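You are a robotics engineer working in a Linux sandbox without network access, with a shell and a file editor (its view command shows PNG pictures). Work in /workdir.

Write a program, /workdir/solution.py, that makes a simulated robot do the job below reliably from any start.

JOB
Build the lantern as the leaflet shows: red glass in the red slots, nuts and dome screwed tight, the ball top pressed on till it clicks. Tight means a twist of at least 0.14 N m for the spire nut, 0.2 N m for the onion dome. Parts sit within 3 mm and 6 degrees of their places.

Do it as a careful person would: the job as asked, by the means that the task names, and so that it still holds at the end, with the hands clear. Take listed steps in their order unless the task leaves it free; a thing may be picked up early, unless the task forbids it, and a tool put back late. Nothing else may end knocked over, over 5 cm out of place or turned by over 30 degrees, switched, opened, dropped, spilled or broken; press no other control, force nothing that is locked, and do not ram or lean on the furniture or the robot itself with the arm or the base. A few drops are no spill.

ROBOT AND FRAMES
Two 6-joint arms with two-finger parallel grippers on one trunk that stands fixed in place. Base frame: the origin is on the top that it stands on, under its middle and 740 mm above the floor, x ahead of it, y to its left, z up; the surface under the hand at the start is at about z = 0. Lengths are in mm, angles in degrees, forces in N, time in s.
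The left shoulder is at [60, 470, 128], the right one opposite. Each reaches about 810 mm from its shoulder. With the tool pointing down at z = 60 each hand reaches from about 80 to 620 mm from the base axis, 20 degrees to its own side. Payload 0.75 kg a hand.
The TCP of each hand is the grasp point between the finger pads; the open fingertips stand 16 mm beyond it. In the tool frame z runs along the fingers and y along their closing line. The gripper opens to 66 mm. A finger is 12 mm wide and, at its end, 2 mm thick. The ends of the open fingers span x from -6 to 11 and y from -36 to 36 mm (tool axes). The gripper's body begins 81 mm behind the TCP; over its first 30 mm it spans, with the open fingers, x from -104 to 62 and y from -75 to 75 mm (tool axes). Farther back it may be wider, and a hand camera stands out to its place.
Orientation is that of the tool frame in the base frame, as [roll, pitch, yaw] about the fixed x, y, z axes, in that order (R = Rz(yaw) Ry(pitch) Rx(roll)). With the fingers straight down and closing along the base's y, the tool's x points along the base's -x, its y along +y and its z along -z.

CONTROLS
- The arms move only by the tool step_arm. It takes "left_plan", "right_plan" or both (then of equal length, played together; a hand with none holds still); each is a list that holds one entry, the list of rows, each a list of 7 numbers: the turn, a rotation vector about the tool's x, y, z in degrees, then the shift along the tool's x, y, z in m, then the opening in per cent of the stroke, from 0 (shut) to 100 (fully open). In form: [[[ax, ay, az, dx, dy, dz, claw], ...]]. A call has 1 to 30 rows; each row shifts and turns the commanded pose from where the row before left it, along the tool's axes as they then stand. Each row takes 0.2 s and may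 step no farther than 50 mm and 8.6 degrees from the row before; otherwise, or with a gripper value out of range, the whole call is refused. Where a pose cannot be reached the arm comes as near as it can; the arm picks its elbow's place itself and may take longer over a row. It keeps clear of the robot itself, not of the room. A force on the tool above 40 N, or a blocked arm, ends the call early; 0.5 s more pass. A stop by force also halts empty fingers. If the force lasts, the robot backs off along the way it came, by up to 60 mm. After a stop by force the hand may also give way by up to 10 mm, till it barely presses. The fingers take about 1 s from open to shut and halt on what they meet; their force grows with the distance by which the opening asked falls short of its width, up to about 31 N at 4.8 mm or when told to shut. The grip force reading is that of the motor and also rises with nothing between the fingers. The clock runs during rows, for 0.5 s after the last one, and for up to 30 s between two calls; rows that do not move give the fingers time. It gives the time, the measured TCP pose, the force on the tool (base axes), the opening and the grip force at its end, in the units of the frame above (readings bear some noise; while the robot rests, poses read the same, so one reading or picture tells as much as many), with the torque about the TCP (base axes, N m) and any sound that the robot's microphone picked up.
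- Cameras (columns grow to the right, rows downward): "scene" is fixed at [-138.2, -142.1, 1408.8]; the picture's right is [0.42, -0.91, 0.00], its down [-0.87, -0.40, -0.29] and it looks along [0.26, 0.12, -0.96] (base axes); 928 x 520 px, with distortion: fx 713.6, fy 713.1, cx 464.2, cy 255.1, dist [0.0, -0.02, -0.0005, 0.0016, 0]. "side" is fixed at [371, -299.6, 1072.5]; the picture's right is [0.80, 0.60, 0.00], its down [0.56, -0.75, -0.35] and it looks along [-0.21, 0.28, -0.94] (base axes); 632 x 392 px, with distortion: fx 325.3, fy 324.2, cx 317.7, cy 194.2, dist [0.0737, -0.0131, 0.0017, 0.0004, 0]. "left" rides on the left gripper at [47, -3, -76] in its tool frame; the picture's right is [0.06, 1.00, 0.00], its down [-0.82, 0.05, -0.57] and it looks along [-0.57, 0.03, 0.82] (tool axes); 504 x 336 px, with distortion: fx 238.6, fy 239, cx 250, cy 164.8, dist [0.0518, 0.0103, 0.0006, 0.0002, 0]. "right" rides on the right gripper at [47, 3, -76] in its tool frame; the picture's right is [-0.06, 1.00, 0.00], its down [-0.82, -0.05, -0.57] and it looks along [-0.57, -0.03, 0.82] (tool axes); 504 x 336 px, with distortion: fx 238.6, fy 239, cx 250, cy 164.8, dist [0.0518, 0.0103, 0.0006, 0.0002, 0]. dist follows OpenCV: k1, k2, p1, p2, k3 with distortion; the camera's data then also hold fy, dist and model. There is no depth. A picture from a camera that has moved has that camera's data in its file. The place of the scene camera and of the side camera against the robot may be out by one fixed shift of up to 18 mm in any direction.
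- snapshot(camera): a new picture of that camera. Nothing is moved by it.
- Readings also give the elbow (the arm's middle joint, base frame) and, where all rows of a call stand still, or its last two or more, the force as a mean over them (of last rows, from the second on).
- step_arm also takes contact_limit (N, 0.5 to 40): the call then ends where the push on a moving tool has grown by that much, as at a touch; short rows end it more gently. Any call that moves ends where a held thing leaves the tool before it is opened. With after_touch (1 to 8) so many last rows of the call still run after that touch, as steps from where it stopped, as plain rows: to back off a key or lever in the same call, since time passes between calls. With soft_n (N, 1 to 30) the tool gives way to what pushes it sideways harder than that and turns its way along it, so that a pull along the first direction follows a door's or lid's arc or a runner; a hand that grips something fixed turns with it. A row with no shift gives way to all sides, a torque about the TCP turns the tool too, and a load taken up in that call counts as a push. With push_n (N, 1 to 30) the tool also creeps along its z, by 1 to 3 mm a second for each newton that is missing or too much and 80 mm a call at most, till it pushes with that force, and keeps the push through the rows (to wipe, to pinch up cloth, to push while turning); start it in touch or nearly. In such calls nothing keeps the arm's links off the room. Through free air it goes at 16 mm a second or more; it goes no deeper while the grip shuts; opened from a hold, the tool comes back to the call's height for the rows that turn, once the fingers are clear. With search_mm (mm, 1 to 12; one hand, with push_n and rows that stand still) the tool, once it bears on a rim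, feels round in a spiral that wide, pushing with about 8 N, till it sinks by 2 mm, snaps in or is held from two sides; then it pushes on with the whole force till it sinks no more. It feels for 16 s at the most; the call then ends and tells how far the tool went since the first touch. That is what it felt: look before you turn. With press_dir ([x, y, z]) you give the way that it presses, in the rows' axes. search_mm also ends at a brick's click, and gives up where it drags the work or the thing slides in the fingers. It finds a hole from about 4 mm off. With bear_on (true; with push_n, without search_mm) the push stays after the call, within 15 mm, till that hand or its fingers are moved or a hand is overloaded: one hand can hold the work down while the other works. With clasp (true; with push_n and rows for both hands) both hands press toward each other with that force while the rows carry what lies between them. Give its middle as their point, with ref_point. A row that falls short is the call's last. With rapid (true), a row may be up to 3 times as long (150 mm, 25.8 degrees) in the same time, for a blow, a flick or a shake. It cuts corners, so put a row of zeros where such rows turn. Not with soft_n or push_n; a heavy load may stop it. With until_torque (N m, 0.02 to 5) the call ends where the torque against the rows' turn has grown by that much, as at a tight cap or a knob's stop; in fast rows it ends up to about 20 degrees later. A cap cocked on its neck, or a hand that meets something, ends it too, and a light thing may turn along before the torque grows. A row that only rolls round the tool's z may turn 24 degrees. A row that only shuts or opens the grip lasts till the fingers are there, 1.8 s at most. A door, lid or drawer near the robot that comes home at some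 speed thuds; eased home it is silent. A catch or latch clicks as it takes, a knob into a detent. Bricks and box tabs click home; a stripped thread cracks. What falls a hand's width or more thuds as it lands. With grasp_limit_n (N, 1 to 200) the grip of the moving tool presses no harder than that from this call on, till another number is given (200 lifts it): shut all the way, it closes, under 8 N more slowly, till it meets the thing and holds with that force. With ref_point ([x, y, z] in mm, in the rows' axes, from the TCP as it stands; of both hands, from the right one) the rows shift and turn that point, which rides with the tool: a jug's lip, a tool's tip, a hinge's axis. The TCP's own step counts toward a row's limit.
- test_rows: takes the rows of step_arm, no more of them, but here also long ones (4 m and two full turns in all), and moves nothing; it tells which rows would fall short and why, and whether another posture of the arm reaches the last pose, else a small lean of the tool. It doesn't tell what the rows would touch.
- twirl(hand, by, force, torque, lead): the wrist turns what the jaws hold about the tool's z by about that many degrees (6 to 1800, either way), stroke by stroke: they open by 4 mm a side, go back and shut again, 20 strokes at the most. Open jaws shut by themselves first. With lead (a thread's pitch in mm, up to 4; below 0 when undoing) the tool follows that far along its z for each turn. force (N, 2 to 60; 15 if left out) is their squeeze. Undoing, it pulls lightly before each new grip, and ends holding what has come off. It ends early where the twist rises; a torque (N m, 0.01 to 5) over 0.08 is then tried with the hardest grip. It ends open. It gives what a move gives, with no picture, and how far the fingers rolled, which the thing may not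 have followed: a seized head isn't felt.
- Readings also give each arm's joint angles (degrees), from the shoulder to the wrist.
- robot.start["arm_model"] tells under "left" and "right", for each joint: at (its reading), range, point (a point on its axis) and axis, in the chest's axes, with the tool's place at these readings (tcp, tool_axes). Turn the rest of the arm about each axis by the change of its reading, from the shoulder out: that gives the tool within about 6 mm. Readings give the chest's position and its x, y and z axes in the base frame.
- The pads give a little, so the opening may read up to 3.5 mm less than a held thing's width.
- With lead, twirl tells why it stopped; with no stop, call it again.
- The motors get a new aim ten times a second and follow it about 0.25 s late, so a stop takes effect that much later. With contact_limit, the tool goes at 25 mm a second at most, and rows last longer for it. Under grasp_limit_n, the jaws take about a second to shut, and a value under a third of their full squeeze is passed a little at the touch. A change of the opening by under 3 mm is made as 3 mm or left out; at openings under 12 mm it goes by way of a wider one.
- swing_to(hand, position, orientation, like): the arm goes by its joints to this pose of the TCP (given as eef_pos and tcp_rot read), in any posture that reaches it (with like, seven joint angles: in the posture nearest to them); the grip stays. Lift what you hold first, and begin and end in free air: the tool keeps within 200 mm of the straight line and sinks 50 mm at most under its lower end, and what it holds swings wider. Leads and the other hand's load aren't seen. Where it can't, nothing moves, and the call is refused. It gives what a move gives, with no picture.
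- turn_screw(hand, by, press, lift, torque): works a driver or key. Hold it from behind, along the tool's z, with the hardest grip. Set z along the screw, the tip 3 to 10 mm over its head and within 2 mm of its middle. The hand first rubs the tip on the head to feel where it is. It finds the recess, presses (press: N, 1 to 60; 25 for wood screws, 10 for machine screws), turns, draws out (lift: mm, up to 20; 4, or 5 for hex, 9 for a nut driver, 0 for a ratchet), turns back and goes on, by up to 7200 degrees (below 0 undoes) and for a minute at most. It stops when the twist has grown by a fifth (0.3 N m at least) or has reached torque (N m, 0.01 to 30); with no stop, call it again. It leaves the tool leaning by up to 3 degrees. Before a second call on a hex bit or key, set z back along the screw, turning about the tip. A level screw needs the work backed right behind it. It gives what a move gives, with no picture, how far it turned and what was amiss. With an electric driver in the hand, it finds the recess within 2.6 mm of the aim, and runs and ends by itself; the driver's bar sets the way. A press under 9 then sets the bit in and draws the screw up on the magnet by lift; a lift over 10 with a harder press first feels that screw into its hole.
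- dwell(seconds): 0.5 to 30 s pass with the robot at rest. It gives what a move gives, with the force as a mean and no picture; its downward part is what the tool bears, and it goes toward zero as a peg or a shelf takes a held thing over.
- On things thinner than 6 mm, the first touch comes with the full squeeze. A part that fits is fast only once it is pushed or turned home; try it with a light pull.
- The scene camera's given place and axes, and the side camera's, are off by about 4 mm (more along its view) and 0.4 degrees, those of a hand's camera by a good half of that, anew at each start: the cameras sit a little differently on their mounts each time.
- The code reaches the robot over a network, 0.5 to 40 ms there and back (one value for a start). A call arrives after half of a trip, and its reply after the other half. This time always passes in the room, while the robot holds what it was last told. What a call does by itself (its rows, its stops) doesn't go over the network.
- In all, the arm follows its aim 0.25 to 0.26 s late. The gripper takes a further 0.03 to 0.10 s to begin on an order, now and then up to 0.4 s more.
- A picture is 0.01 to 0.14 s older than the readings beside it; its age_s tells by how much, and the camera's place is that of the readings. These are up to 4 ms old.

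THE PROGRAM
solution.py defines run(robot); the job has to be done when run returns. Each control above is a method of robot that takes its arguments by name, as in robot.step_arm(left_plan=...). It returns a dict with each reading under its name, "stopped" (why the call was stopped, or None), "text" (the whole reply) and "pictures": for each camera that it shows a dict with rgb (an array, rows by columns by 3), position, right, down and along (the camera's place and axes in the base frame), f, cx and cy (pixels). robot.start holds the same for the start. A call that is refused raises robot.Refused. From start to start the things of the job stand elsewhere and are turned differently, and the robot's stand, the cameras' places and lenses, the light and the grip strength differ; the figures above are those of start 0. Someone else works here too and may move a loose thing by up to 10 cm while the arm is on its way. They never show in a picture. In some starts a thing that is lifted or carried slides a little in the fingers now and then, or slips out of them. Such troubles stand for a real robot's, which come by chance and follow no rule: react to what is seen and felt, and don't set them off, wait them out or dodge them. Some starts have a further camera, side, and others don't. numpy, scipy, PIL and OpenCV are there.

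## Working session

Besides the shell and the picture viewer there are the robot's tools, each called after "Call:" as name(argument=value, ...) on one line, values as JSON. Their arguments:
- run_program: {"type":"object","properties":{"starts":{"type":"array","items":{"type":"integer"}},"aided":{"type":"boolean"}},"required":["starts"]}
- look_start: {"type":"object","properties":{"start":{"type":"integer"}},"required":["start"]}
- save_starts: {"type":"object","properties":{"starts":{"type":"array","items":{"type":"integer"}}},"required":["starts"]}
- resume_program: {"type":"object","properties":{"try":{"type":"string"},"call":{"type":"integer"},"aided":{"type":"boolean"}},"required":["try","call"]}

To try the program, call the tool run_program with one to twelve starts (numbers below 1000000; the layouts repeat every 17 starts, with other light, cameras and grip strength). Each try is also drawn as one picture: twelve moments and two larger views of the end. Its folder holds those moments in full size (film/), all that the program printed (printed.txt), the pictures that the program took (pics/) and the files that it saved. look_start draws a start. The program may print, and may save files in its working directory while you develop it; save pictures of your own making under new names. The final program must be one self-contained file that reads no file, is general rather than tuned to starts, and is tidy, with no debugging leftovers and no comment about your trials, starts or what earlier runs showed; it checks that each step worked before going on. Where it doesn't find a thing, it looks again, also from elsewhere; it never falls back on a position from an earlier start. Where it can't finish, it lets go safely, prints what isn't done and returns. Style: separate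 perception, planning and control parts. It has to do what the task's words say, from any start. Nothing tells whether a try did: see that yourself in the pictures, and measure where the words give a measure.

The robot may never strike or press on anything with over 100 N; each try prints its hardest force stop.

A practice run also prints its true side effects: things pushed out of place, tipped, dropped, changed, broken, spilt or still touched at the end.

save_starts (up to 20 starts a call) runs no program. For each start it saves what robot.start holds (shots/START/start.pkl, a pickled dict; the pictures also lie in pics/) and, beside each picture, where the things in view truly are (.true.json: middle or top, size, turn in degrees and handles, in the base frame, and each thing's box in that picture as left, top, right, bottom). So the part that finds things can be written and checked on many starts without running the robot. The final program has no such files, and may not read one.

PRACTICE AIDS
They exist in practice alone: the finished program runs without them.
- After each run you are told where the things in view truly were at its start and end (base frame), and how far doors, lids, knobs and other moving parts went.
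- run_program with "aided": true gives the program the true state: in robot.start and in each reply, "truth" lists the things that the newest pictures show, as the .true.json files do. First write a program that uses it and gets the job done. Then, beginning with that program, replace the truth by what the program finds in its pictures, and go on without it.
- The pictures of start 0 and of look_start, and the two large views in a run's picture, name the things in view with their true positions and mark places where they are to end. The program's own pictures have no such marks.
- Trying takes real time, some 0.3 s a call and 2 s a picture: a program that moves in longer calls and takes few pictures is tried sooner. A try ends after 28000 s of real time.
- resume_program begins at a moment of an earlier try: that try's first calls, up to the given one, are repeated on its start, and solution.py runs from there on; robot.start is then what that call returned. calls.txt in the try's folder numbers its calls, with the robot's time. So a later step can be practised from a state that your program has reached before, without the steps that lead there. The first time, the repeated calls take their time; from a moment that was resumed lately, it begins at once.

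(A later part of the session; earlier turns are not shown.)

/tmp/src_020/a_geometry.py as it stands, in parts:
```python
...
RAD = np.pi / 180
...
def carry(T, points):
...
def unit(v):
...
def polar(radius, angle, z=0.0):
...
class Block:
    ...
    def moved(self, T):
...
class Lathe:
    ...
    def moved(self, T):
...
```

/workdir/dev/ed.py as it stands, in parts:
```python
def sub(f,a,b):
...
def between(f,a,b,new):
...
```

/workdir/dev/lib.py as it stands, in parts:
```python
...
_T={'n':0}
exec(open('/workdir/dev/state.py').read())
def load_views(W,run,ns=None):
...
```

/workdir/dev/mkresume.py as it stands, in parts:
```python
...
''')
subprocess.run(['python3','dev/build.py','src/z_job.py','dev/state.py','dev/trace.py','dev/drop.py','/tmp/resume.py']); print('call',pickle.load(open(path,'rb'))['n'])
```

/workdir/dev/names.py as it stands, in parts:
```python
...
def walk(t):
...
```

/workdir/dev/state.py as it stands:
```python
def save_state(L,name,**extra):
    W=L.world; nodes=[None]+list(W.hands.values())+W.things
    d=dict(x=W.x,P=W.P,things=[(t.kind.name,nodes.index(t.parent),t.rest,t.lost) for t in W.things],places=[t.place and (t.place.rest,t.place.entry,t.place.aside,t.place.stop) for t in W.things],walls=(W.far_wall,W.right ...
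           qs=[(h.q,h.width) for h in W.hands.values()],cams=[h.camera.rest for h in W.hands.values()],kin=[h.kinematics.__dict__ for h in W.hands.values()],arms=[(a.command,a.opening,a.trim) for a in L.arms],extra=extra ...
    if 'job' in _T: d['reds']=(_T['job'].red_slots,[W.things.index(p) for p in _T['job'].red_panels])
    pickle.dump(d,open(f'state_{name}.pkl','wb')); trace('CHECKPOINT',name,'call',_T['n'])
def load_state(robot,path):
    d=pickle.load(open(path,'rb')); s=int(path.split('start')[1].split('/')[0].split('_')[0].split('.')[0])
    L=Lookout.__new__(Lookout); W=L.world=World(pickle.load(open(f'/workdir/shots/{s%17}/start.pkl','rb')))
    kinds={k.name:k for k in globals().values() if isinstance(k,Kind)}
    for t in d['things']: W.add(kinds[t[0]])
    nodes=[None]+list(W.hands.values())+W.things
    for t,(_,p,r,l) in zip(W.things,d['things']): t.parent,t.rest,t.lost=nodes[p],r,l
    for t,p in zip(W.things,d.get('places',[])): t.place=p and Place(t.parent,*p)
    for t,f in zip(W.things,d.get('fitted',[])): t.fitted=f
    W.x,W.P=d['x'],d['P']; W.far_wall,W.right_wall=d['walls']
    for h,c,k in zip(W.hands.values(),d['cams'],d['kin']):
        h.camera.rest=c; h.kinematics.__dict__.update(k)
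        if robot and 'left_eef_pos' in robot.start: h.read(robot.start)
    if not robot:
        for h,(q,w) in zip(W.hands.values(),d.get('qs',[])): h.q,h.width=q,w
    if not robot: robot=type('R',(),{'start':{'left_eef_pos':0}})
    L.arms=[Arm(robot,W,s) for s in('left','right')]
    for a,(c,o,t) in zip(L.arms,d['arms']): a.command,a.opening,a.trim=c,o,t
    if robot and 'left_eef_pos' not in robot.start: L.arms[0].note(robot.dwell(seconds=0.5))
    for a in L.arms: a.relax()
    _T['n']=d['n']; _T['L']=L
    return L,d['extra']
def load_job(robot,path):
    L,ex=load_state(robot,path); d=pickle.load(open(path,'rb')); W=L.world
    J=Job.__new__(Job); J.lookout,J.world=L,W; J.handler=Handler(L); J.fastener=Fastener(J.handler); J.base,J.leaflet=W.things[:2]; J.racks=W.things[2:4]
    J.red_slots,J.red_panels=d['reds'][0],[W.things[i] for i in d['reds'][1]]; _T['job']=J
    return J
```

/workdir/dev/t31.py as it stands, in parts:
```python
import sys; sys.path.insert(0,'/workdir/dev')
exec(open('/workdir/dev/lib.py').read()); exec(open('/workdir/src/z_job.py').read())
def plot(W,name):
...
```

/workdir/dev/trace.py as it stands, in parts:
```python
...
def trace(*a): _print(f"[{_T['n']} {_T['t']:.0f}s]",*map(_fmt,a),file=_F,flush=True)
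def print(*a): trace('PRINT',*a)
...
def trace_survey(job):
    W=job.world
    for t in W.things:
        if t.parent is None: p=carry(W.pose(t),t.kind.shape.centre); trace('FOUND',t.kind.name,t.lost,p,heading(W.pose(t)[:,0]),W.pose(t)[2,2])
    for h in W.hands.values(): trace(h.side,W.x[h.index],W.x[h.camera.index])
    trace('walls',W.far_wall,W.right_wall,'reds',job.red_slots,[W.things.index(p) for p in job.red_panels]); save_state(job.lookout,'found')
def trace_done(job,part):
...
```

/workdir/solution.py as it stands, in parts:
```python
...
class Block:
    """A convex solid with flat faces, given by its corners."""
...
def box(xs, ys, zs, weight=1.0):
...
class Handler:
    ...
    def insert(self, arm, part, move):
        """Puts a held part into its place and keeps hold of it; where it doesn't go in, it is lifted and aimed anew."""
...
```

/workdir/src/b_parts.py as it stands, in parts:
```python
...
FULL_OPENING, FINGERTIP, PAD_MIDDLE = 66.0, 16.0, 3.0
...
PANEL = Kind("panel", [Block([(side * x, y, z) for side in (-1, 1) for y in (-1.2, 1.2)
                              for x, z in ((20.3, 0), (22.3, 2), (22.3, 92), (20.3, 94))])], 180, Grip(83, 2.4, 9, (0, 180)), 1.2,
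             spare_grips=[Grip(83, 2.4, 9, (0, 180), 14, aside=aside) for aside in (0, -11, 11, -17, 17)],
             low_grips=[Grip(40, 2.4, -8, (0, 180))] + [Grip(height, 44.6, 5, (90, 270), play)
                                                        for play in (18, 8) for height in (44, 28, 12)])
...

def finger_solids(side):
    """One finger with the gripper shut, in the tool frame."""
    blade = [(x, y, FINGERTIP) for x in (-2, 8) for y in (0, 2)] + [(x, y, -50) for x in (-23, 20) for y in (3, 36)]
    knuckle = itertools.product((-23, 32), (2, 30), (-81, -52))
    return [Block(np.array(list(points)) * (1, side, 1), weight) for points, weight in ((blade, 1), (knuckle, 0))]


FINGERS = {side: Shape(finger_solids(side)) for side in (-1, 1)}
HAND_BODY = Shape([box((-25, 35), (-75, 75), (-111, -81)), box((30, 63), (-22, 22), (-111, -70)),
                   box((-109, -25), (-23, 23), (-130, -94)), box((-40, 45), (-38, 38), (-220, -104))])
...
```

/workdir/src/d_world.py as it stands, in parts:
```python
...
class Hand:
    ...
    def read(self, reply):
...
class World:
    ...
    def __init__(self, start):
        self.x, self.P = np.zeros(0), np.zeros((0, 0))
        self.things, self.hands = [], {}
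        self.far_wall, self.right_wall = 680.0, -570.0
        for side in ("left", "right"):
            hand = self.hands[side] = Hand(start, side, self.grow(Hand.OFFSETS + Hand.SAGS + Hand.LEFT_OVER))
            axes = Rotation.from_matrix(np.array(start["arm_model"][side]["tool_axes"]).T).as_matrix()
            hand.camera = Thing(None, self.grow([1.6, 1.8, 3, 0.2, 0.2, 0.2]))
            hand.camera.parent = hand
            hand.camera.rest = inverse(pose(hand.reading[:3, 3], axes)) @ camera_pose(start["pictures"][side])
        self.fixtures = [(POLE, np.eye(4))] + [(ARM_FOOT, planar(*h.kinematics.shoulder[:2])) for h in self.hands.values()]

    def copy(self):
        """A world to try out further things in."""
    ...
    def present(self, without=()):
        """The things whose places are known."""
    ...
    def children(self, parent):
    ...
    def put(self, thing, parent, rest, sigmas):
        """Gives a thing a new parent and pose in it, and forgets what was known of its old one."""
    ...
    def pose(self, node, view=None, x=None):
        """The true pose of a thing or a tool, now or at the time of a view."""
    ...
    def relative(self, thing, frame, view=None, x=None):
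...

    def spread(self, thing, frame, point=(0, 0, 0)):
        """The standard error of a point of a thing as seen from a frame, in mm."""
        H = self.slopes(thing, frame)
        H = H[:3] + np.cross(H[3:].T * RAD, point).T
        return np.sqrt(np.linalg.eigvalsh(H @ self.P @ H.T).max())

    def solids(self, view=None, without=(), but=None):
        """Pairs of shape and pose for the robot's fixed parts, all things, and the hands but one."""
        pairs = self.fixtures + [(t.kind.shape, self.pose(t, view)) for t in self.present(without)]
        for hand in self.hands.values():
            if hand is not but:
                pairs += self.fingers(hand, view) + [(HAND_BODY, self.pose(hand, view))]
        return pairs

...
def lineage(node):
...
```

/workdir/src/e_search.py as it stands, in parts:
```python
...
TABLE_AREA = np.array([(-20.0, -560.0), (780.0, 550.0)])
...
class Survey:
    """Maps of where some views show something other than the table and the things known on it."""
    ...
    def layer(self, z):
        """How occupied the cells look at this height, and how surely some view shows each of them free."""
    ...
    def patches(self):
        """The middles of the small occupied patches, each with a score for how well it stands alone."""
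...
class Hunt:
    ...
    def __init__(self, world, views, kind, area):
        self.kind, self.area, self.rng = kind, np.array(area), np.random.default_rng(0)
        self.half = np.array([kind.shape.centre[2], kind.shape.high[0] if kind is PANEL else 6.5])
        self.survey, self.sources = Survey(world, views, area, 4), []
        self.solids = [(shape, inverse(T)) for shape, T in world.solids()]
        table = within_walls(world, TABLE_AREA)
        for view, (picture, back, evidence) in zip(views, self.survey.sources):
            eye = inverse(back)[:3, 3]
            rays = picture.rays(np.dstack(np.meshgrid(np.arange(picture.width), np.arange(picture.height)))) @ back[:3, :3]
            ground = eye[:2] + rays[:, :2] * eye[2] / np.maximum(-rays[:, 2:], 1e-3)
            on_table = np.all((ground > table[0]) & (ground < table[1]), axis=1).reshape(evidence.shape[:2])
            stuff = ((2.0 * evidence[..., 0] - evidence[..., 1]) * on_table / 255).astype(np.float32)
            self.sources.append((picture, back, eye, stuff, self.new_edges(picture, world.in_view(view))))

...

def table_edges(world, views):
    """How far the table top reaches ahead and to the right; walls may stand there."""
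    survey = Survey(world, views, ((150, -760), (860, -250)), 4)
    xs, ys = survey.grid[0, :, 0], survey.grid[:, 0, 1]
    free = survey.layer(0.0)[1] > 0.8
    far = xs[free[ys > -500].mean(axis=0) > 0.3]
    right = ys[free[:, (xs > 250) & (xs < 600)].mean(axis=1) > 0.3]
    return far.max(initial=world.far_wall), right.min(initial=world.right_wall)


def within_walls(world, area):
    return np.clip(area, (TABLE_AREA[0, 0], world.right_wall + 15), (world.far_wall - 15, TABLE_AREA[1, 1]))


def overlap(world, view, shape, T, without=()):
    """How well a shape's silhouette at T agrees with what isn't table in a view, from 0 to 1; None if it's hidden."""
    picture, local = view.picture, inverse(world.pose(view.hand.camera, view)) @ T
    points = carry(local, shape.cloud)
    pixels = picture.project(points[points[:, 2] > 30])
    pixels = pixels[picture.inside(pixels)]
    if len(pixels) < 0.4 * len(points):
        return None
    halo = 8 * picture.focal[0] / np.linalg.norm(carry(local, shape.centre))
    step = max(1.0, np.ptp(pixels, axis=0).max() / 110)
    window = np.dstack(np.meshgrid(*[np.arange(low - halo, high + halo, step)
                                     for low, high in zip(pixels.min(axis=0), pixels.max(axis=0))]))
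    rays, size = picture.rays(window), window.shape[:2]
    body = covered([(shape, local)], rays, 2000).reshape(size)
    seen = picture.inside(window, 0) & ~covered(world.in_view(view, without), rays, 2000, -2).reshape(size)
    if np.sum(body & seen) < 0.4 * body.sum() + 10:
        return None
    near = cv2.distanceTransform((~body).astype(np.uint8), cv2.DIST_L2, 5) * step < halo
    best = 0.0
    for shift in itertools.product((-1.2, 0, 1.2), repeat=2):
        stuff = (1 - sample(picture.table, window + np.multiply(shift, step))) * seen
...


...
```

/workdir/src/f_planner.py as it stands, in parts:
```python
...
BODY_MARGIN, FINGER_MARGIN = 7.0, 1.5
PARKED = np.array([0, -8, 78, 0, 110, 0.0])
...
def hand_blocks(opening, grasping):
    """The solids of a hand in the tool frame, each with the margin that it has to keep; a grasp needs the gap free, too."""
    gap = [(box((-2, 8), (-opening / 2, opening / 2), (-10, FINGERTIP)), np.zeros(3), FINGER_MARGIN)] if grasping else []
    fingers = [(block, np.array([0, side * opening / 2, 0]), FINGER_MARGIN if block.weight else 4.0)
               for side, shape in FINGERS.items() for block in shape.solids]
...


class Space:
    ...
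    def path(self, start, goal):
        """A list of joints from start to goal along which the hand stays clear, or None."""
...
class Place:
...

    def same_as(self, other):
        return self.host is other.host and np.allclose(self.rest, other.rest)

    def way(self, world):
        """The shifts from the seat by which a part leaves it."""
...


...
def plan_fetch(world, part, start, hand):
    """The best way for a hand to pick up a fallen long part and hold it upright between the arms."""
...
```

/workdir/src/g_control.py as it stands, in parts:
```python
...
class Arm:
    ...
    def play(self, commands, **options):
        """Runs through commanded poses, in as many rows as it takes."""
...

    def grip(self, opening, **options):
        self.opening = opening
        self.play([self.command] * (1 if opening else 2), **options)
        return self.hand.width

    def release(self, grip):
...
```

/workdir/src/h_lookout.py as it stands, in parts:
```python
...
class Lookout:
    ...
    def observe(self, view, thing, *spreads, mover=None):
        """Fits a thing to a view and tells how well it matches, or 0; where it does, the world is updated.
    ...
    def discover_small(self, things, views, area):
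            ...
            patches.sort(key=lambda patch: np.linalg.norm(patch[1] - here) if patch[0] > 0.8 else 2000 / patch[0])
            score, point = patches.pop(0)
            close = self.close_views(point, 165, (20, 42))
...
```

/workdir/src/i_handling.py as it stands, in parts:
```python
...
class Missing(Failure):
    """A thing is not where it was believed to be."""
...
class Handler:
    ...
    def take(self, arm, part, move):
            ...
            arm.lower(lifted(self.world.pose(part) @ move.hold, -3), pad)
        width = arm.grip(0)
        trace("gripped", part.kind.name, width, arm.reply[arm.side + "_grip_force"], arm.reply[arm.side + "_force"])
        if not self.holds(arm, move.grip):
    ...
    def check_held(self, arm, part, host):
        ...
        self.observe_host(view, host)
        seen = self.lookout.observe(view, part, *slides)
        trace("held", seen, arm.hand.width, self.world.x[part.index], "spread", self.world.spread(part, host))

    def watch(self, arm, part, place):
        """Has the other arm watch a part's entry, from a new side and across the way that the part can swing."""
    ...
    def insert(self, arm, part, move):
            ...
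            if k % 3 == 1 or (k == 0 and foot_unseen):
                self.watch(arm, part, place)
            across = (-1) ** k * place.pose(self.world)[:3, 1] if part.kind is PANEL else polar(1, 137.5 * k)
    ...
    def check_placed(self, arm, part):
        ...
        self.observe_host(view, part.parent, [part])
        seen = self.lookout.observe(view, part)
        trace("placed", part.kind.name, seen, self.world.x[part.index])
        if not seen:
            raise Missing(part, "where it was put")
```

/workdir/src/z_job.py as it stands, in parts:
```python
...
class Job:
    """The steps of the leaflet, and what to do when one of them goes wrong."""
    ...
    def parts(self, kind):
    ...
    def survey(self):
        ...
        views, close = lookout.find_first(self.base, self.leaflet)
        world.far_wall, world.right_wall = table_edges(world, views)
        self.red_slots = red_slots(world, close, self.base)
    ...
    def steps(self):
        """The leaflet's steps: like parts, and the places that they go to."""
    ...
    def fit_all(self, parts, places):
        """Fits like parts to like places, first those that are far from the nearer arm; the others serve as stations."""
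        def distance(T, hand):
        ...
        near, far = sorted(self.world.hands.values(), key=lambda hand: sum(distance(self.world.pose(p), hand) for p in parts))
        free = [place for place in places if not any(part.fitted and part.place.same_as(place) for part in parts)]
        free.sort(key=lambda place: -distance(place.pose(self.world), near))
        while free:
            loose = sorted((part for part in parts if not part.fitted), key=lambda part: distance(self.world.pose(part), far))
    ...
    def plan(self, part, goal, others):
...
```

View /tmp/a.png

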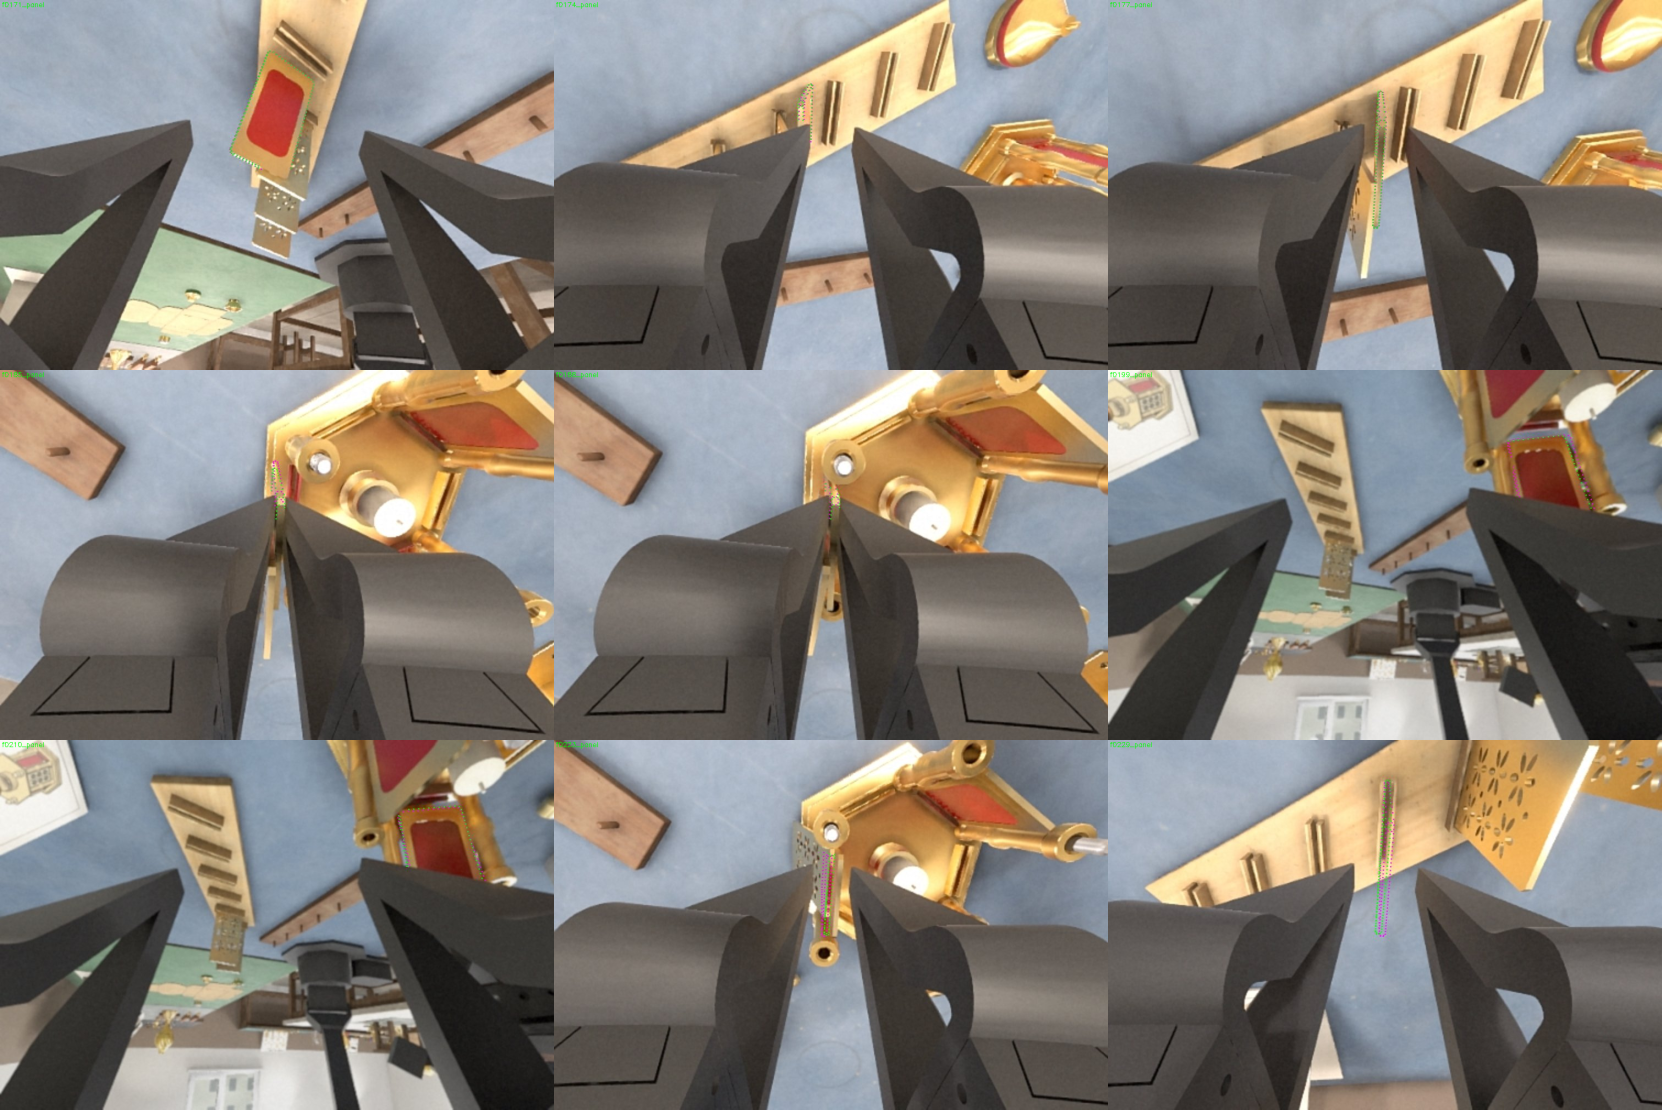

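```bash
cd /workdir && grep -h "walls" runs/020_*/trace.txt runs/019_*/trace.txt | cut -c1-80; cat dev/ed.py; cat dev/lib.py | head -60; cat dev/names.py; cat dev/plansim.py
```

```text
[99 194s] walls 690 -576 reds [0, 2, 4] [10, 12, 11]
[98 195s] walls 734 -632 reds [0, 2, 4] [11, 10, 12]
[100 209s] walls 738 -624 reds [0, 2, 4] [10, 12, 11]
[100 195s] walls 746 -628 reds [0, 2, 4] [12, 10, 11]
[99 198s] walls 746 -620 reds [0, 2, 4] [12, 11, 10]
[101 211s] walls 682 -580 reds [0, 2, 4] [10, 12, 11]
[98 191s] walls 730 -628 reds [0, 2, 4] [10, 11, 12]
[99 189s] walls 690 -572 reds [0, 2, 4] [12, 10, 11]
[100 203s] walls 742 -624 reds [0, 2, 4] [11, 10, 12]
[100 205s] walls 738 -624 reds [0, 2, 4] [10, 12, 11]
[98 192s] walls 742 -624 reds [0, 2, 4] [11, 12, 10]
[99 194s] walls 694 -624 reds [0, 2, 4] [10, 12, 11]
[105 221s] walls 738 -624 reds [0, 2, 4] [10, 12, 11]
[126 246s] walls 734 -624 reds [0, 2, 4] [12, 11, 10]
[97 180s] walls 742 -628 reds [0, 2, 4] [12, 11, 10]
[97 196s] walls 682 -580 reds [0, 2, 4] [10, 12, 11]
def sub(f,a,b):
    f='/workdir/'+f; s=open(f).read(); assert s.count(a)==1,(f,a,s.count(a)); open(f,'w').write(s.replace(a,b))
def between(f,a,b,new):
    f='/workdir/'+f; s=open(f).read(); assert s.count(a)==1,(f,a,s.count(a)); i=s.index(a); j=s.index(b,i+1) if b else len(s); open(f,'w').write(s[:i]+new+s[j:])
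import glob,os,pickle,json,time,sys
def trace(*a): print(*a)
def trace_fit(*a): pass
def trace_hunt(W,t,*a): print("hunted",*a)
for f in sorted(glob.glob('/workdir/src/[a-y]_*.py')): exec(compile(open(f).read(),f,'exec'))
from mont import mont
np.set_printoptions(linewidth=200,suppress=True,precision=2)
def campose(d):
    u,_,v=np.linalg.svd(np.array([d['right'],d['down'],d['along']]).T); return pose(d['position'],u@v)
def loadpic(f):
    d=json.load(open(f[:-4]+'.json')); d['rgb']=cv2.imread(f)[...,::-1].copy(); return d
def draw(pic,items,s=2,crop=None,others=[],gamma=1,sp=3):
    im=cv2.resize((255*(pic.rgb[...,::-1]/255)**gamma).astype(np.uint8),None,fx=s,fy=s,interpolation=cv2.INTER_CUBIC)
    for i,(sh,T) in enumerate(items):
        o=Outline(pic,sh,T,others+items[:i]+items[i+1:],sp)
        for p,t in zip(o.pixels,o.on_table): cv2.circle(im,tuple(((p+.5)*s*16-8).astype(int)),10 if s<4 else 16,(0,255,0) if t else (255,0,255),-1,cv2.LINE_AA,4)
    if crop is not None:
        x0,y0,x1,y1=[max(0,int(c*s)) for c in crop]; im=im[y0:y1,x0:x1]
    return im
def tune(make,x0,views,steps,rounds=3,cov=np.diag([2,2,2,.7,.7,.7])**2):
    """views: list of [pic,T,others]; coordinate search on sharp edge score."""
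    x=dict(x0)
    def score(x,update=False):
        sh=make(**x); t=0
        for v in views:
            f=refine(v[0],sh,v[1],cov if len(v)<4 else v[3],v[2],np.zeros(6))
            if f is None: continue
            t+=f.match
            if update: v[1]=f.T
        return t/len(views)
    for r in range(rounds):
        score(x,True)
        for k,st in steps.items():
            st=st/(1.4**r); ds=np.array([-1,0,1.])*st; sc=[score({**x,k:x[k]+d}) for d in ds]
            a,b,_=np.polyfit(ds,sc,2); x[k]=round(x[k]+(np.clip(-b/2/a,-st,st) if a<0 else ds[np.argmax(sc)]),2)
        print({k:float(v) for k,v in x.items()},round(score(x,True),3),flush=True)
    return x
def mkview(W,e):
    h=W.hands[e['h']]; h.read(e['o']); return View(h,e['pic'])
def calib(s,run='004'):
    st=pickle.load(open(f'/workdir/shots/{s}/start.pkl','rb')); W=World(st)
    L=pickle.load(open(f'/workdir/runs/{run}_start{s}/log.pkl','rb'))
    t=[t for t in json.load(open(f'/workdir/shots/{s}/pics/000_scene.true.json'))['things'] if 'base' in t['name']][0]
    B=W.add(BASE); W.put(B,None,planar(*t['centre'][:2],t['yaw']+60),[3,3,.5,0.05,0.05,2]); V=[]
    for e in L:
        if e['kind']=='pic' and e['h'] in W.hands:
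            v=mkview(W,e); V.append(v)
            if e['tag']=='base':
                f=W.fit(v,B); W.absorb(v,B,f); v.cost=f.cost
    return W,V
def load_run(run):
    """World with calibrated errors and all views of a try."""
    s=int(run.split('start')[1]); D=f'/workdir/runs/{run}'
    st=pickle.load(open(f'/workdir/shots/{s%17}/start.pkl','rb'))
    for h in('left','right'): st['pictures'][h]=loadpic(f'{D}/pics/000_{h}.png')
    W=World(st); base=W.add(BASE); x,P,rest=pickle.load(open(D+'/w.pkl','rb')); n=len(W.x); W.x=x[:n].copy(); W.P=P[:n,:n].copy(); base.rest=rest; base.lost=False
    V=[]
    for f in sorted(glob.glob(D+'/pics/*.png')):
        h=f[:-4].split('_')[-1]
        if h in W.hands and '/000_' not in f: v=View(W.hands[h],loadpic(f)); v.width=66; v.n=f.split('/')[-1][:3]; V.append(v)
"""Undefined names and over-long lines in solution.py"""
import ast,builtins,symtable,sys
src=open('/workdir/solution.py').read(); top=symtable.symtable(src,'s','exec')
g={s.get_name() for s in top.get_symbols() if s.is_assigned() or s.is_imported() or s.is_namespace()}|set(dir(builtins))
used=set()
def walk(t):
    for s in t.get_symbols():
        if s.is_global() and s.is_referenced():
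            used.add(s.get_name())
            if s.get_name() not in g: print('undefined',s.get_name(),t.get_name())
    for c in t.get_children(): walk(c)
walk(top)
print('unused',sorted(g-used-set(dir(builtins))))
tree=ast.parse(src); attrs={n.attr for n in ast.walk(tree) if isinstance(n,ast.Attribute)}
defs={f.name for c in ast.walk(tree) if isinstance(c,ast.ClassDef) for f in c.body if isinstance(f,ast.FunctionDef)}
print('unused methods',sorted(d for d in defs-attrs if not d.startswith('__')))
"""Plan-only simulation of the whole job from found states; optionally with loose things shifted at random."""
import sys; sys.path.insert(0,'/workdir/dev')
exec(open('/workdir/dev/t31.py').read().split("if __name__")[0])
def trace(*a): pass
def trace_done(*a): pass
def trace_trouble(*a): pass
class Sim(Job):
    drop=0; rng=np.random.default_rng(0)
    def fall(self,part):
        W=self.world; rng=self.rng; T0=W.pose(part)
        cl=cKDTree(np.vstack([carry(W.pose(o),o.kind.shape.cloud) for o in W.present([part])]+[carry(T,s.cloud) for s,T in W.fixtures]))
        for _ in range(200):
            c=T0[:3,3]*(1,1,0)+polar(rng.uniform(40,130),rng.uniform(0,360))
            T=planar(*c[:2],rng.uniform(0,360),8 if part.kind is COLUMN else 1.2)@turn(1,90)@turn(2,0 if part.kind is COLUMN else 90)@pose(-part.kind.shape.centre)
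            if cl.query(carry(T,part.kind.shape.cloud))[0].min()>9: W.put(part,None,T,np.zeros(6)); return
    def carry_out(self,part,move,goal):
        W=self.world
        if part.kind.is_long and part.parent in self.racks and self.rng.random()<self.drop: self.fall(part); return
        if move.place.holder:
            for h in W.hands.values(): h.q=PARKED.copy()
            move.hand.q=move.place.holder.q; move.hand.width=move.grip.width; W.put(part,move.hand,inverse(W.pose(move.hand))@move.seat,np.zeros(6)); part.place=move.place
            self.log.append((part.kind.name+' fetch',move.hand.side[0],round(float(move.cost),1),move.hand.q.round(),move.grip.height)); return
        self.handler.note_placed(part,move); part.fitted=move.place is goal
        if move.place.stop: part.rest=move.place.rest
        for h in W.hands.values(): h.q=PARKED.copy()
        move.hand.q=move.hand.kinematics.joints(lifted(W.pose(move.place.host)@move.seat@move.hold,20))
        if move.hand.q is None: move.hand.q=PARKED.copy()
        self.log.append((part.kind.name,move.hand.side[0],round(float(move.cost),1),int(round(np.arctan2(np.hypot(*move.hold[:2,2]),-move.hold[2,2])/RAD)),part.fitted))
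def shake(W,rng,kinds):
    for t in W.things:
        if t.kind in kinds and t.parent is None:
            cl=cKDTree(np.vstack([carry(W.pose(o),o.kind.shape.cloud) for o in W.present([t,*W.children(t)])]+[carry(T,s.cloud) for s,T in W.fixtures])[:,:2])
            T0=W.pose(t); c=carry(T0,t.kind.shape.centre)*(1,1,0)
            for _ in range(100):
                T=pose(c+polar(rng.uniform(30,100),rng.uniform(0,360)))@turn(2,rng.uniform(-180,180) if t.kind.shape.radius<80 else rng.uniform(-25,25))@pose(-c)@T0
                p=carry(T,t.kind.shape.cloud)
                if cl.query(p[:,:2])[0].min()>20 and 100<p[:,0].mean()<560 and abs(p[:,1].mean())<480: W.put(t,None,T,np.zeros(6)); break
def sim(run,seed=0,only=None):
    J=load_job(None,f'/workdir/runs/{run}/state_found.pkl'); J.__class__=Sim; J.log=[]; J.drop=float(os.environ.get('DROP',0)); W=J.world
    if seed: shake(W,np.random.default_rng(seed),(NUT,BALL,DOME,SOCKET,CANDLE,ROOF))
    t=time.time()
    try: J.build(); r='ok'
    except DeadEnd as e: r='DEAD '+str(e); cv2.imwrite(f'/tmp/dead_{run}_{seed}.png',plot(W,run)); os.chdir('/tmp'); save_state(J.lookout,f'dead_{run}_{seed}')
    from collections import Counter
    print(run,seed,r,dict(Counter(l[0] for l in J.log)),'max',max(l[2] for l in J.log),f'{time.time()-t:.0f}s',[l[1:4] for l in J.log if l[0]=='nut'],[l[1:] for l in J.log if 'fetch' in l[0]],flush=True)
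if __name__=='__main__':
    for a in sys.argv[2:]:
        for seed in eval(sys.argv[1]): sim(a,seed)
```

```bash
cd /workdir/runs/024_start23 && ls | grep -E '^f0(24|25|29)' | tr '\n' ' '; python3 ../../dev/mont.py 3 0.5 $(ls f0246_panel.jpg f0251_panel.jpg f0256_panel.jpg); grep -E "FOUND leaflet|walls" ../020_start23/trace.txt
```

```text
f0240_panel.jpg f0242_panel.jpg f0244_panel_rack.jpg f0246_column_rack.jpg f0246_panel_rack.jpg f0248_column_rack.jpg f0248_panel_rack.jpg f0250_panel.jpg f0252_panel.jpg f0254_panel.jpg f0256_panel.jpg f0258_panel.jpg f0291_roof.jpg [99 198s] FOUND leaflet False [632.5 -25.  135. ] 0.00 1.00
[99 198s] walls 746 -620 reds [0, 2, 4] [12, 11, 10]ls: cannot access 'f0246_panel.jpg': No such file or directory
ls: cannot access 'f0251_panel.jpg': No such file or directory
```

View /tmp/a.png

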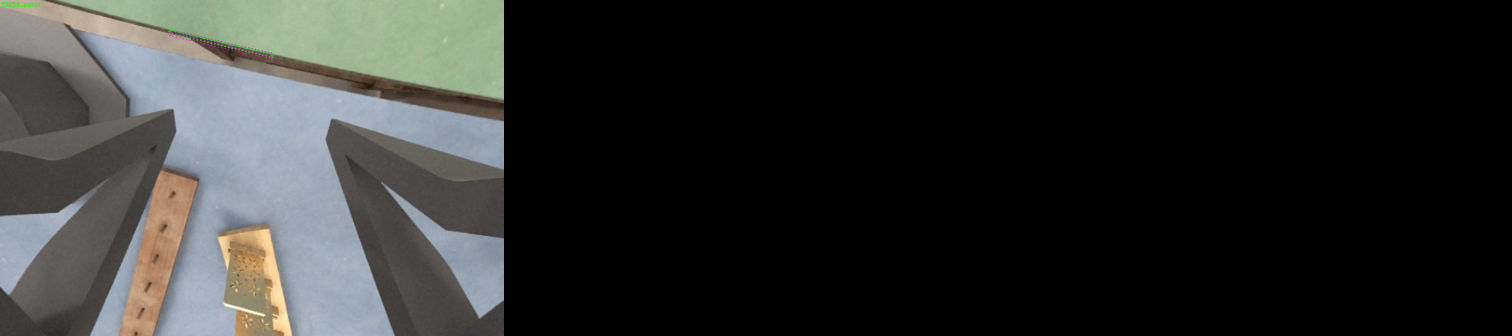

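```bash
cd /workdir && export OMP_NUM_THREADS=1 OPENBLAS_NUM_THREADS=1 && cat > /tmp/e1.py <<'EOF'
import sys; sys.path.insert(0,'/workdir/dev')
from ed import *
between('src/e_search.py','def table_edges','def overlap','''def table_edges(world, views):
    """How far the table top reaches ahead and to the right, where walls may stand, and to the left."""
    survey = Survey(world, views, ((150, -760), (860, 700)), 4)
    xs, ys = survey.grid[0, :, 0], survey.grid[:, 0, 1]
    free = survey.layer(0.0)[1] > 0.8
    along = xs[free[(ys > -500) & (ys < -250)].mean(axis=0) > 0.3]
    across = ys[free[:, (xs > 250) & (xs < 600)].mean(axis=1) > 0.3]
    return along.max(initial=world.far_wall), across.min(initial=world.right_wall), across.max(initial=world.left_edge)


def on_the_table(world, area):
    return np.clip(area, (TABLE_AREA[0, 0], world.right_wall + 15), (world.far_wall - 15, world.left_edge - 15))


''')
import re,glob
for f in glob.glob('/workdir/src/*.py'):
    s=open(f).read(); open(f,'w').write(s.replace('within_walls','on_the_table'))
sub('src/d_world.py','self.far_wall, self.right_wall = 680.0, -570.0','self.far_wall, self.right_wall, self.left_edge = 680.0, -570.0, 520.0')
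sub('src/z_job.py','world.far_wall, world.right_wall = table_edges','world.far_wall, world.right_wall, world.left_edge = table_edges')
sub('dev/trace.py',"W.far_wall,W.right_wall,'reds'","W.far_wall,W.right_wall,W.left_edge,'reds'")
sub('dev/state.py',"walls=(W.far_wall,W.right_wall)","walls=(W.far_wall,W.right_wall,W.left_edge)")
sub('dev/state.py',"W.far_wall,W.right_wall=d['walls']","W.far_wall,W.right_wall,W.left_edge=(*d['walls'],535)[:3]")
sub('src/b_parts.py','''def finger_solids(side):
    """One finger with the gripper shut, in the tool frame."""
    blade = [(x, y, FINGERTIP) for x in (-2, 8) for y in (0, 2)] + [(x, y, -50) for x in (-23, 20) for y in (3, 36)]
    knuckle = itertools.product((-23, 32), (2, 30), (-81, -52))
    return [Block(np.array(list(points)) * (1, side, 1), weight) for points, weight in ((blade, 1), (knuckle, 0))]
''','''BLADE = np.array([(x, y, FINGERTIP) for x in (-2, 8) for y in (0, 2)] + [(x, y, -50) for x in (-23, 20) for y in (3, 36)])


def finger_solids(side):
    """One finger with the gripper shut, in the tool frame."""
    return [Block(BLADE * (1, side, 1)), box((-23, 32), (2 * side, 30 * side), (-81, -52), 0)]
''')
sub('src/f_planner.py','''    gap = [(box((-2, 8), (-opening / 2, opening / 2), (-10, FINGERTIP)), np.zeros(3), FINGER_MARGIN)] if grasping else []
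''','''    jaws = [(x, side * opening / 2, z) for x, _, z in BLADE for side in (-1, 1)]
    gap = [(Block(jaws), np.zeros(3), FINGER_MARGIN)] if grasping else []
''')
EOF
python3 /tmp/e1.py && cat > dev/final.py <<'EOF'
"""Builds the self-contained solution.py: the sources without tracing and resume helpers."""
import ast,glob,re
text='\n'.join(open(f).read().rstrip('\n')+'\n' for f in sorted(glob.glob('/workdir/src/[a-z]_*.py')))
lines=text.split('\n'); drop=set()
for n in ast.walk(ast.parse(text)):
    if isinstance(n,ast.Expr) and isinstance(n.value,ast.Call) and isinstance(n.value.func,ast.Name) and n.value.func.id.startswith('trace'):
        drop|=set(range(n.lineno-1,n.end_lineno))
text='\n'.join(l for i,l in enumerate(lines) if i not in drop)
open('/workdir/solution.py','w').write(text)
tree=ast.parse(text)
for f in ast.walk(tree):
    if isinstance(f,ast.FunctionDef):
        st={n.id for n in ast.walk(f) if isinstance(n,ast.Name) and isinstance(n.ctx,ast.Store)}|{a.arg for a in f.args.args}
        ld={n.id for n in ast.walk(f) if isinstance(n,ast.Name) and isinstance(n.ctx,ast.Load)}
        if st-ld-{'_','self'}: print('unused in',f.name,st-ld-{'_','self'})
print(len(text.split('\n')),'lines; longest',max(map(len,text.split('\n'))),'trace' in text)
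EOF
python3 dev/final.py && python3 dev/names.py; cat dev/t49.py | head -30; cat dev/t31.py | head -12
```

```text
unused in discover_small {'score'}
unused in take {'width'}
unused in check_held {'seen'}
unused in watch {'part'}
2600 lines; longest 134 False
unused ['finger_solids', 'run']
unused methods ['spread']
exec(open('/workdir/dev/t31.py').read().split("if __name__")[0])
J=load_job(None,'/workdir/runs/023_start23/state_trouble109.pkl'); W=J.world
p=[t for t in J.parts(PANEL) if t.parent is None][0]; parts,places=J.steps()[3]
t=time.time(); m=J.plan(p,places[0],places[1:]); print(m.grip.aside,time.time()-t)
for h in W.hands.values(): print(plan_fetch(W,p,W.pose(p),h).cost)
J=load_job(None,'/workdir/runs/023_start23/state_trouble345.pkl'); W=J.world
p=W.children(W.hands['left'])[0]; print(plan_set_down(W,p,W.hands['left']))
import sys; sys.path.insert(0,'/workdir/dev')
exec(open('/workdir/dev/lib.py').read()); exec(open('/workdir/src/z_job.py').read())
def plot(W,name):
    im=np.full((820,1200,3),255,np.uint8)
    px=lambda p:(int(600-p[1]),int(780-p[0]))
    for t in W.present():
        for p in carry(W.pose(t),t.kind.shape.cloud): cv2.circle(im,px(p),1,(0,0,255) if t.kind is NUT else (120,120,120),-1)
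        if t.kind is NUT: cv2.line(im,px(W.pose(t)[:3,3]),px(carry(W.pose(t),(0,0,45))),(255,0,0),1)
    for sh,T in W.fixtures:
        for p in carry(T,sh.cloud): cv2.circle(im,px(p),1,(0,0,0),-1)
    cv2.putText(im,name,(10,30),0,1,(0,0,0),2)
    return im
```

```bash
cd /workdir && export OMP_NUM_THREADS=1 OPENBLAS_NUM_THREADS=1 && cat > /tmp/e2.py <<'EOF'
import sys; sys.path.insert(0,'/workdir/dev')
from ed import *
sub('src/h_lookout.py','score, point = patches.pop(0)','_, point = patches.pop(0)')
sub('src/i_handling.py','''        width = arm.grip(0)
        trace("gripped", part.kind.name, width,''','''        arm.grip(0)
        trace("gripped", part.kind.name, arm.hand.width,''')
sub('src/i_handling.py','''        seen = self.lookout.observe(view, part, *slides)
        trace("held", seen, arm''','''        self.lookout.observe(view, part, *slides)
        trace("held", arm''')
sub('src/i_handling.py',', "spread", self.world.spread(part, host))',')')
sub('src/i_handling.py','def watch(self, arm, part, place):','def watch(self, arm, place):')
sub('src/i_handling.py','self.watch(arm, part, place)','self.watch(arm, place)')
sub('src/i_handling.py','''        seen = self.lookout.observe(view, part)
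        trace("placed", part.kind.name, seen, self.world.x[part.index])
        if not seen:
            raise Missing(part, "where it was put")''','''        if not self.lookout.observe(view, part):
            raise Missing(part, "where it was put")
        trace("placed", part.kind.name, self.world.x[part.index])''')
between('src/d_world.py','    def spread(self','    def solids(','')
between('src/f_planner.py','    def same_as(self','    def way(','')
sub('src/z_job.py','''        free = [place for place in places if not any(part.fitted and part.place.same_as(place) for part in parts)]
        free.sort(key=lambda place: -distance(place.pose(self.world), near))
''','''        free = sorted(places, key=lambda place: -distance(place.pose(self.world), near))
''')
sub('src/g_control.py','''        self.play([self.command] * (1 if opening else 2), **options)
        return self.hand.width
''','''        self.play([self.command] * (1 if opening else 2))
''')
sub('src/g_control.py','def grip(self, opening, **options):','def grip(self, opening):')
open('/workdir/dev/state.py','a').write('''_fit_all=Job.fit_all
Job.fit_all=lambda self,parts,places: _fit_all(self,parts,[q for q in places if not any(p.fitted and p.place.host is q.host and np.allclose(p.place.rest,q.rest) for p in parts)])
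''')
EOF
python3 /tmp/e2.py; python3 dev/final.py; sed -n 12,30p dev/t31.py; cat > dev/t50.py <<'EOF'
exec(open('/workdir/dev/t31.py').read().split("if __name__")[0])
J=load_job(None,'/workdir/runs/023_start23/state_trouble109.pkl'); W=J.world
p=[t for t in J.parts(PANEL) if t.parent is None][0]; parts,places=J.steps()[3]
t=time.time(); m=J.plan(p,places[0],places[1:]); print(m.grip.aside,time.time()-t)
J=load_job(None,'/workdir/runs/024_start23/state_trouble149.pkl'); W=J.world
p=W.children(W.hands['left'])[0]; parts,places=J.steps()[3]
ax=polar(np.sin(19.55*RAD),86.36,np.cos(19.55*RAD)); x=polar(1,-3.6); x=unit(np.cross(np.cross(ax,x),ax))
W.put(p,None,pose(np.array([393.5,249.65,57.1])-47*ax,np.array([x,np.cross(ax,x),ax]).T),np.zeros(6)); W.hands['left'].q=PARKED.copy()
for g in places:
    t=time.time(); m=J.plan(p,g,[]); print(m.grip.aside,time.time()-t)
for h in W.hands.values(): print(plan_fetch(W,p,W.pose(p),h).cost)
EOF
python3 dev/t50.py
```

```text
2588 lines; longest 134 False
    return im
if __name__=='__main__':
  ims=[]
  for s in (17,24,26):
    J=load_job(None,f'/workdir/runs/020_start{s}/state_end.pkl'); W=J.world
    for n in J.parts(NUT): T=W.pose(n); print(s,n.fitted,T[:3,3],T[:3,2])
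    ims.append(plot(W,str(s)))
  mont(ims,2,0.65)Traceback (most recent call last):
  File "/workdir/dev/t50.py", line 1, in <module>
    exec(open('/workdir/dev/t31.py').read().split("if __name__")[0])
    ~~~~^^^^^^^^^^^^^^^^^^^^^^^^^^^^^^^^^^^^^^^^^^^^^^^^^^^^^^^^^^^^
  File "<string>", line 2, in <module>
  File "<string>", line 79, in <module>
  File "<string>", line 36, in <module>
NameError: name 'Job' is not defined
```

```bash
cd /workdir && export OMP_NUM_THREADS=1 OPENBLAS_NUM_THREADS=1 && python3 - <<'EOF'
import sys; sys.path.insert(0,'/workdir/dev')
from ed import *
between('dev/state.py','_fit_all=Job.fit_all',None,'')
sub('dev/state.py',"    return J\n","    J.fit_all=lambda parts,places: Job.fit_all(J,parts,[q for q in places if not any(p.fitted and p.place.host is q.host and np.allclose(p.place.rest,q.rest) for p in parts)])\n    return J\n")
EOF
python3 dev/t50.py; sed -n 60,80p dev/lib.py
```

```text
move panel left 10.093085858683137 tilt 59.99999999995279 grip 28 44.6 5 direct False [230.   0. 150.]
0.0 1.0700883865356445
move panel left 7.54696452017639 tilt 7.016709298534876e-15 grip 83 2.4 9 direct True [262.65  21.96  16.85]
11 0.46417665481567383
move panel left 11.603938585880206 tilt 59.999999999950354 grip 28 44.6 5 direct False [230.   0. 150.]
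0.0 0.49485230445861816
move panel left 8.823738032577689 tilt 10.000000000000007 grip 83 2.4 9 direct True [343.88 -24.1   16.68]
11 0.39915037155151367
4.065231449620944
inf
        if h in W.hands and '/000_' not in f: v=View(W.hands[h],loadpic(f)); v.width=66; v.n=f.split('/')[-1][:3]; V.append(v)
    return W,base,V
def topview(a): return np.ascontiguousarray((np.clip(a,0,1)*255).astype(np.uint8).transpose(1,0,*range(2,a.ndim))[::-1,::-1])
def joint_log(run,state=None):
    """per hand: list of (n, t, q_cmd rows, q_read, width, options)"""
    s=int(run.split('start')[1].split('_')[0]); st=pickle.load(open(f'/workdir/shots/{s%17}/start.pkl','rb')); W=World(st)
    L=pickle.load(open(f'/workdir/runs/{run}/log.pkl','rb')); out={'left':[],'right':[]}; cmd={}
    if state: cmd=dict(zip(('left','right'),[a[0] for a in pickle.load(open('/workdir/runs/'+state,'rb'))['arms']]))
    for n,name,k,o in L:
        for h,H in W.hands.items():
            if name=='swing_to' and k['hand']==h: cmd[h]=pose(k['position'],Rotation.from_euler('xyz',k['orientation'],degrees=True).as_matrix())
            if name=='step_arm' and h+'_plan' in k and h in cmd:
                qs=[H.kinematics.joints(cmd[h])]
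                for r in k[h+'_plan'][0]:
                    cmd[h]=cmd[h]@from_twist(np.r_[np.array(r[3:6])*1000,r[:3]]); qs.append(H.kinematics.joints(cmd[h]))
                H.read(o)
                if not o['stopped'] and all(q is not None for q in qs): out[h].append((n,o['t'],np.array(qs),H.q.copy(),H.width,o))
    return out,W
_T={'n':0}
exec(open('/workdir/dev/state.py').read())
def load_views(W,run,ns=None):
```

```bash
cd /workdir && export OMP_NUM_THREADS=1 OPENBLAS_NUM_THREADS=1 && python3 - <<'EOF'
import sys; sys.path.insert(0,'/workdir/dev')
from ed import *
between('src/f_planner.py','def hand_blocks','class Space','''def hand_blocks(opening):
    """The solids of a hand in the tool frame, each with its shift and the margin that it has to keep."""
    fingers = [(block, np.array([0, side * opening / 2, 0]), FINGER_MARGIN if block.weight else 4.0)
               for side, shape in FINGERS.items() for block in shape.solids]
    return fingers + [(block, np.zeros(3), BODY_MARGIN) for block in HAND_BODY.solids]


''')
between('src/f_planner.py','''    hands are those that count''','''        clouds = [carry(world.pose(t), t.kind.shape.cloud) for t in world.present([*without, *load])]''','''    hands are those that count, if not both as they stand; with a sweep, they are free to go down by that much.
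    A hand that is grasping needs the gap between its fingers free, too.
    """

    def __init__(self, world, hand, opening, without=(), hands=None, sweep=0.0, grasping=False):
        self.world, self.hand = world, hand
        blocks = hand_blocks(opening)
        load = [t for t in world.present(without) if hand in lineage(t)]
        for thing in load:
            shape = thing.kind.shape
            blocks.append((box(*zip(shape.low, shape.high)).moved(world.relative(thing, hand)), np.zeros(3), 2.0))
        self.corners = np.vstack([b.corners + at for b, at, _ in blocks])
        self.margins = np.concatenate([[margin if margin > FINGER_MARGIN else -9] * len(b.corners) for b, _, margin in blocks])
        if grasping:
            blocks.append((Block([(x, side * opening / 3, z - 2) for x, _, z in BLADE for side in (-1, 1)]), np.zeros(3), 3.5))
        self.planes = np.vstack([np.c_[b.planes[:, :3], b.planes[:, 3] - b.planes[:, :3] @ at - margin] for b, at, margin in blocks])
        self.first_plane = np.cumsum([0] + [len(b.planes) for b, _, _ in blocks])[:-1]
''')
EOF
python3 dev/t50.py; python3 dev/plansim.py '[0]' 020_start17 020_start24 020_start26;  python3 dev/build.py src/z_job.py dev/state.py dev/trace.py; python3 dev/names.py
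```

```text
move panel left 10.148367934866274 tilt 59.99999999995279 grip 28 44.6 5 direct False [230.   0. 150.]
0.0 0.9393253326416016
move panel left 10.517772388185755 tilt 59.999999999950354 grip 28 44.6 5 direct False [230.   0. 150.]
0.0 0.4600975513458252
move panel left 11.796631175393866 tilt 59.999999999950354 grip 28 44.6 5 direct False [230.   0. 150.]
0.0 0.4678206443786621
move panel left 9.782552838447561 tilt 10.000000000000007 grip 83 2.4 9 direct True [343.88 -24.1   16.68]
11 0.3853647708892822
4.25792403913461
inf
020_start17 0 ok {'socket': 1, 'candle': 1, 'nut': 9, 'column': 6, 'panel': 7, 'roof': 1, 'dome': 2, 'ball': 1} max 15.9 77s [('r', 15.9, 82), ('r', 8.6, 52), ('r', 7.9, 52), ('r', 12.1, 98), ('r', 8.6, 52), ('r', 4.5, 0), ('r', 8.4, 20), ('l', 5.4, 0), ('l', 4.8, 0)] []
020_start24 0 ok {'socket': 1, 'candle': 1, 'nut': 7, 'column': 6, 'panel': 7, 'roof': 1, 'dome': 1, 'ball': 1} max 19.4 38s [('l', 19.4, 108), ('l', 7.3, 46), ('r', 7.7, 46), ('r', 10.3, 58), ('l', 5.5, 0), ('r', 5.5, 0), ('r', 4.5, 0)] []
020_start26 0 ok {'socket': 1, 'candle': 1, 'nut': 8, 'column': 6, 'panel': 6, 'roof': 1, 'dome': 1, 'ball': 1} max 12.3 57s [('l', 10.8, 90), ('r', 7.2, 42), ('r', 7.2, 42), ('r', 12.3, 52), ('r', 8.2, 20), ('r', 4.6, 0), ('r', 5.3, 0), ('l', 5.2, 0)] []
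unused ['finger_solids', 'load_job']
unused methods []
```

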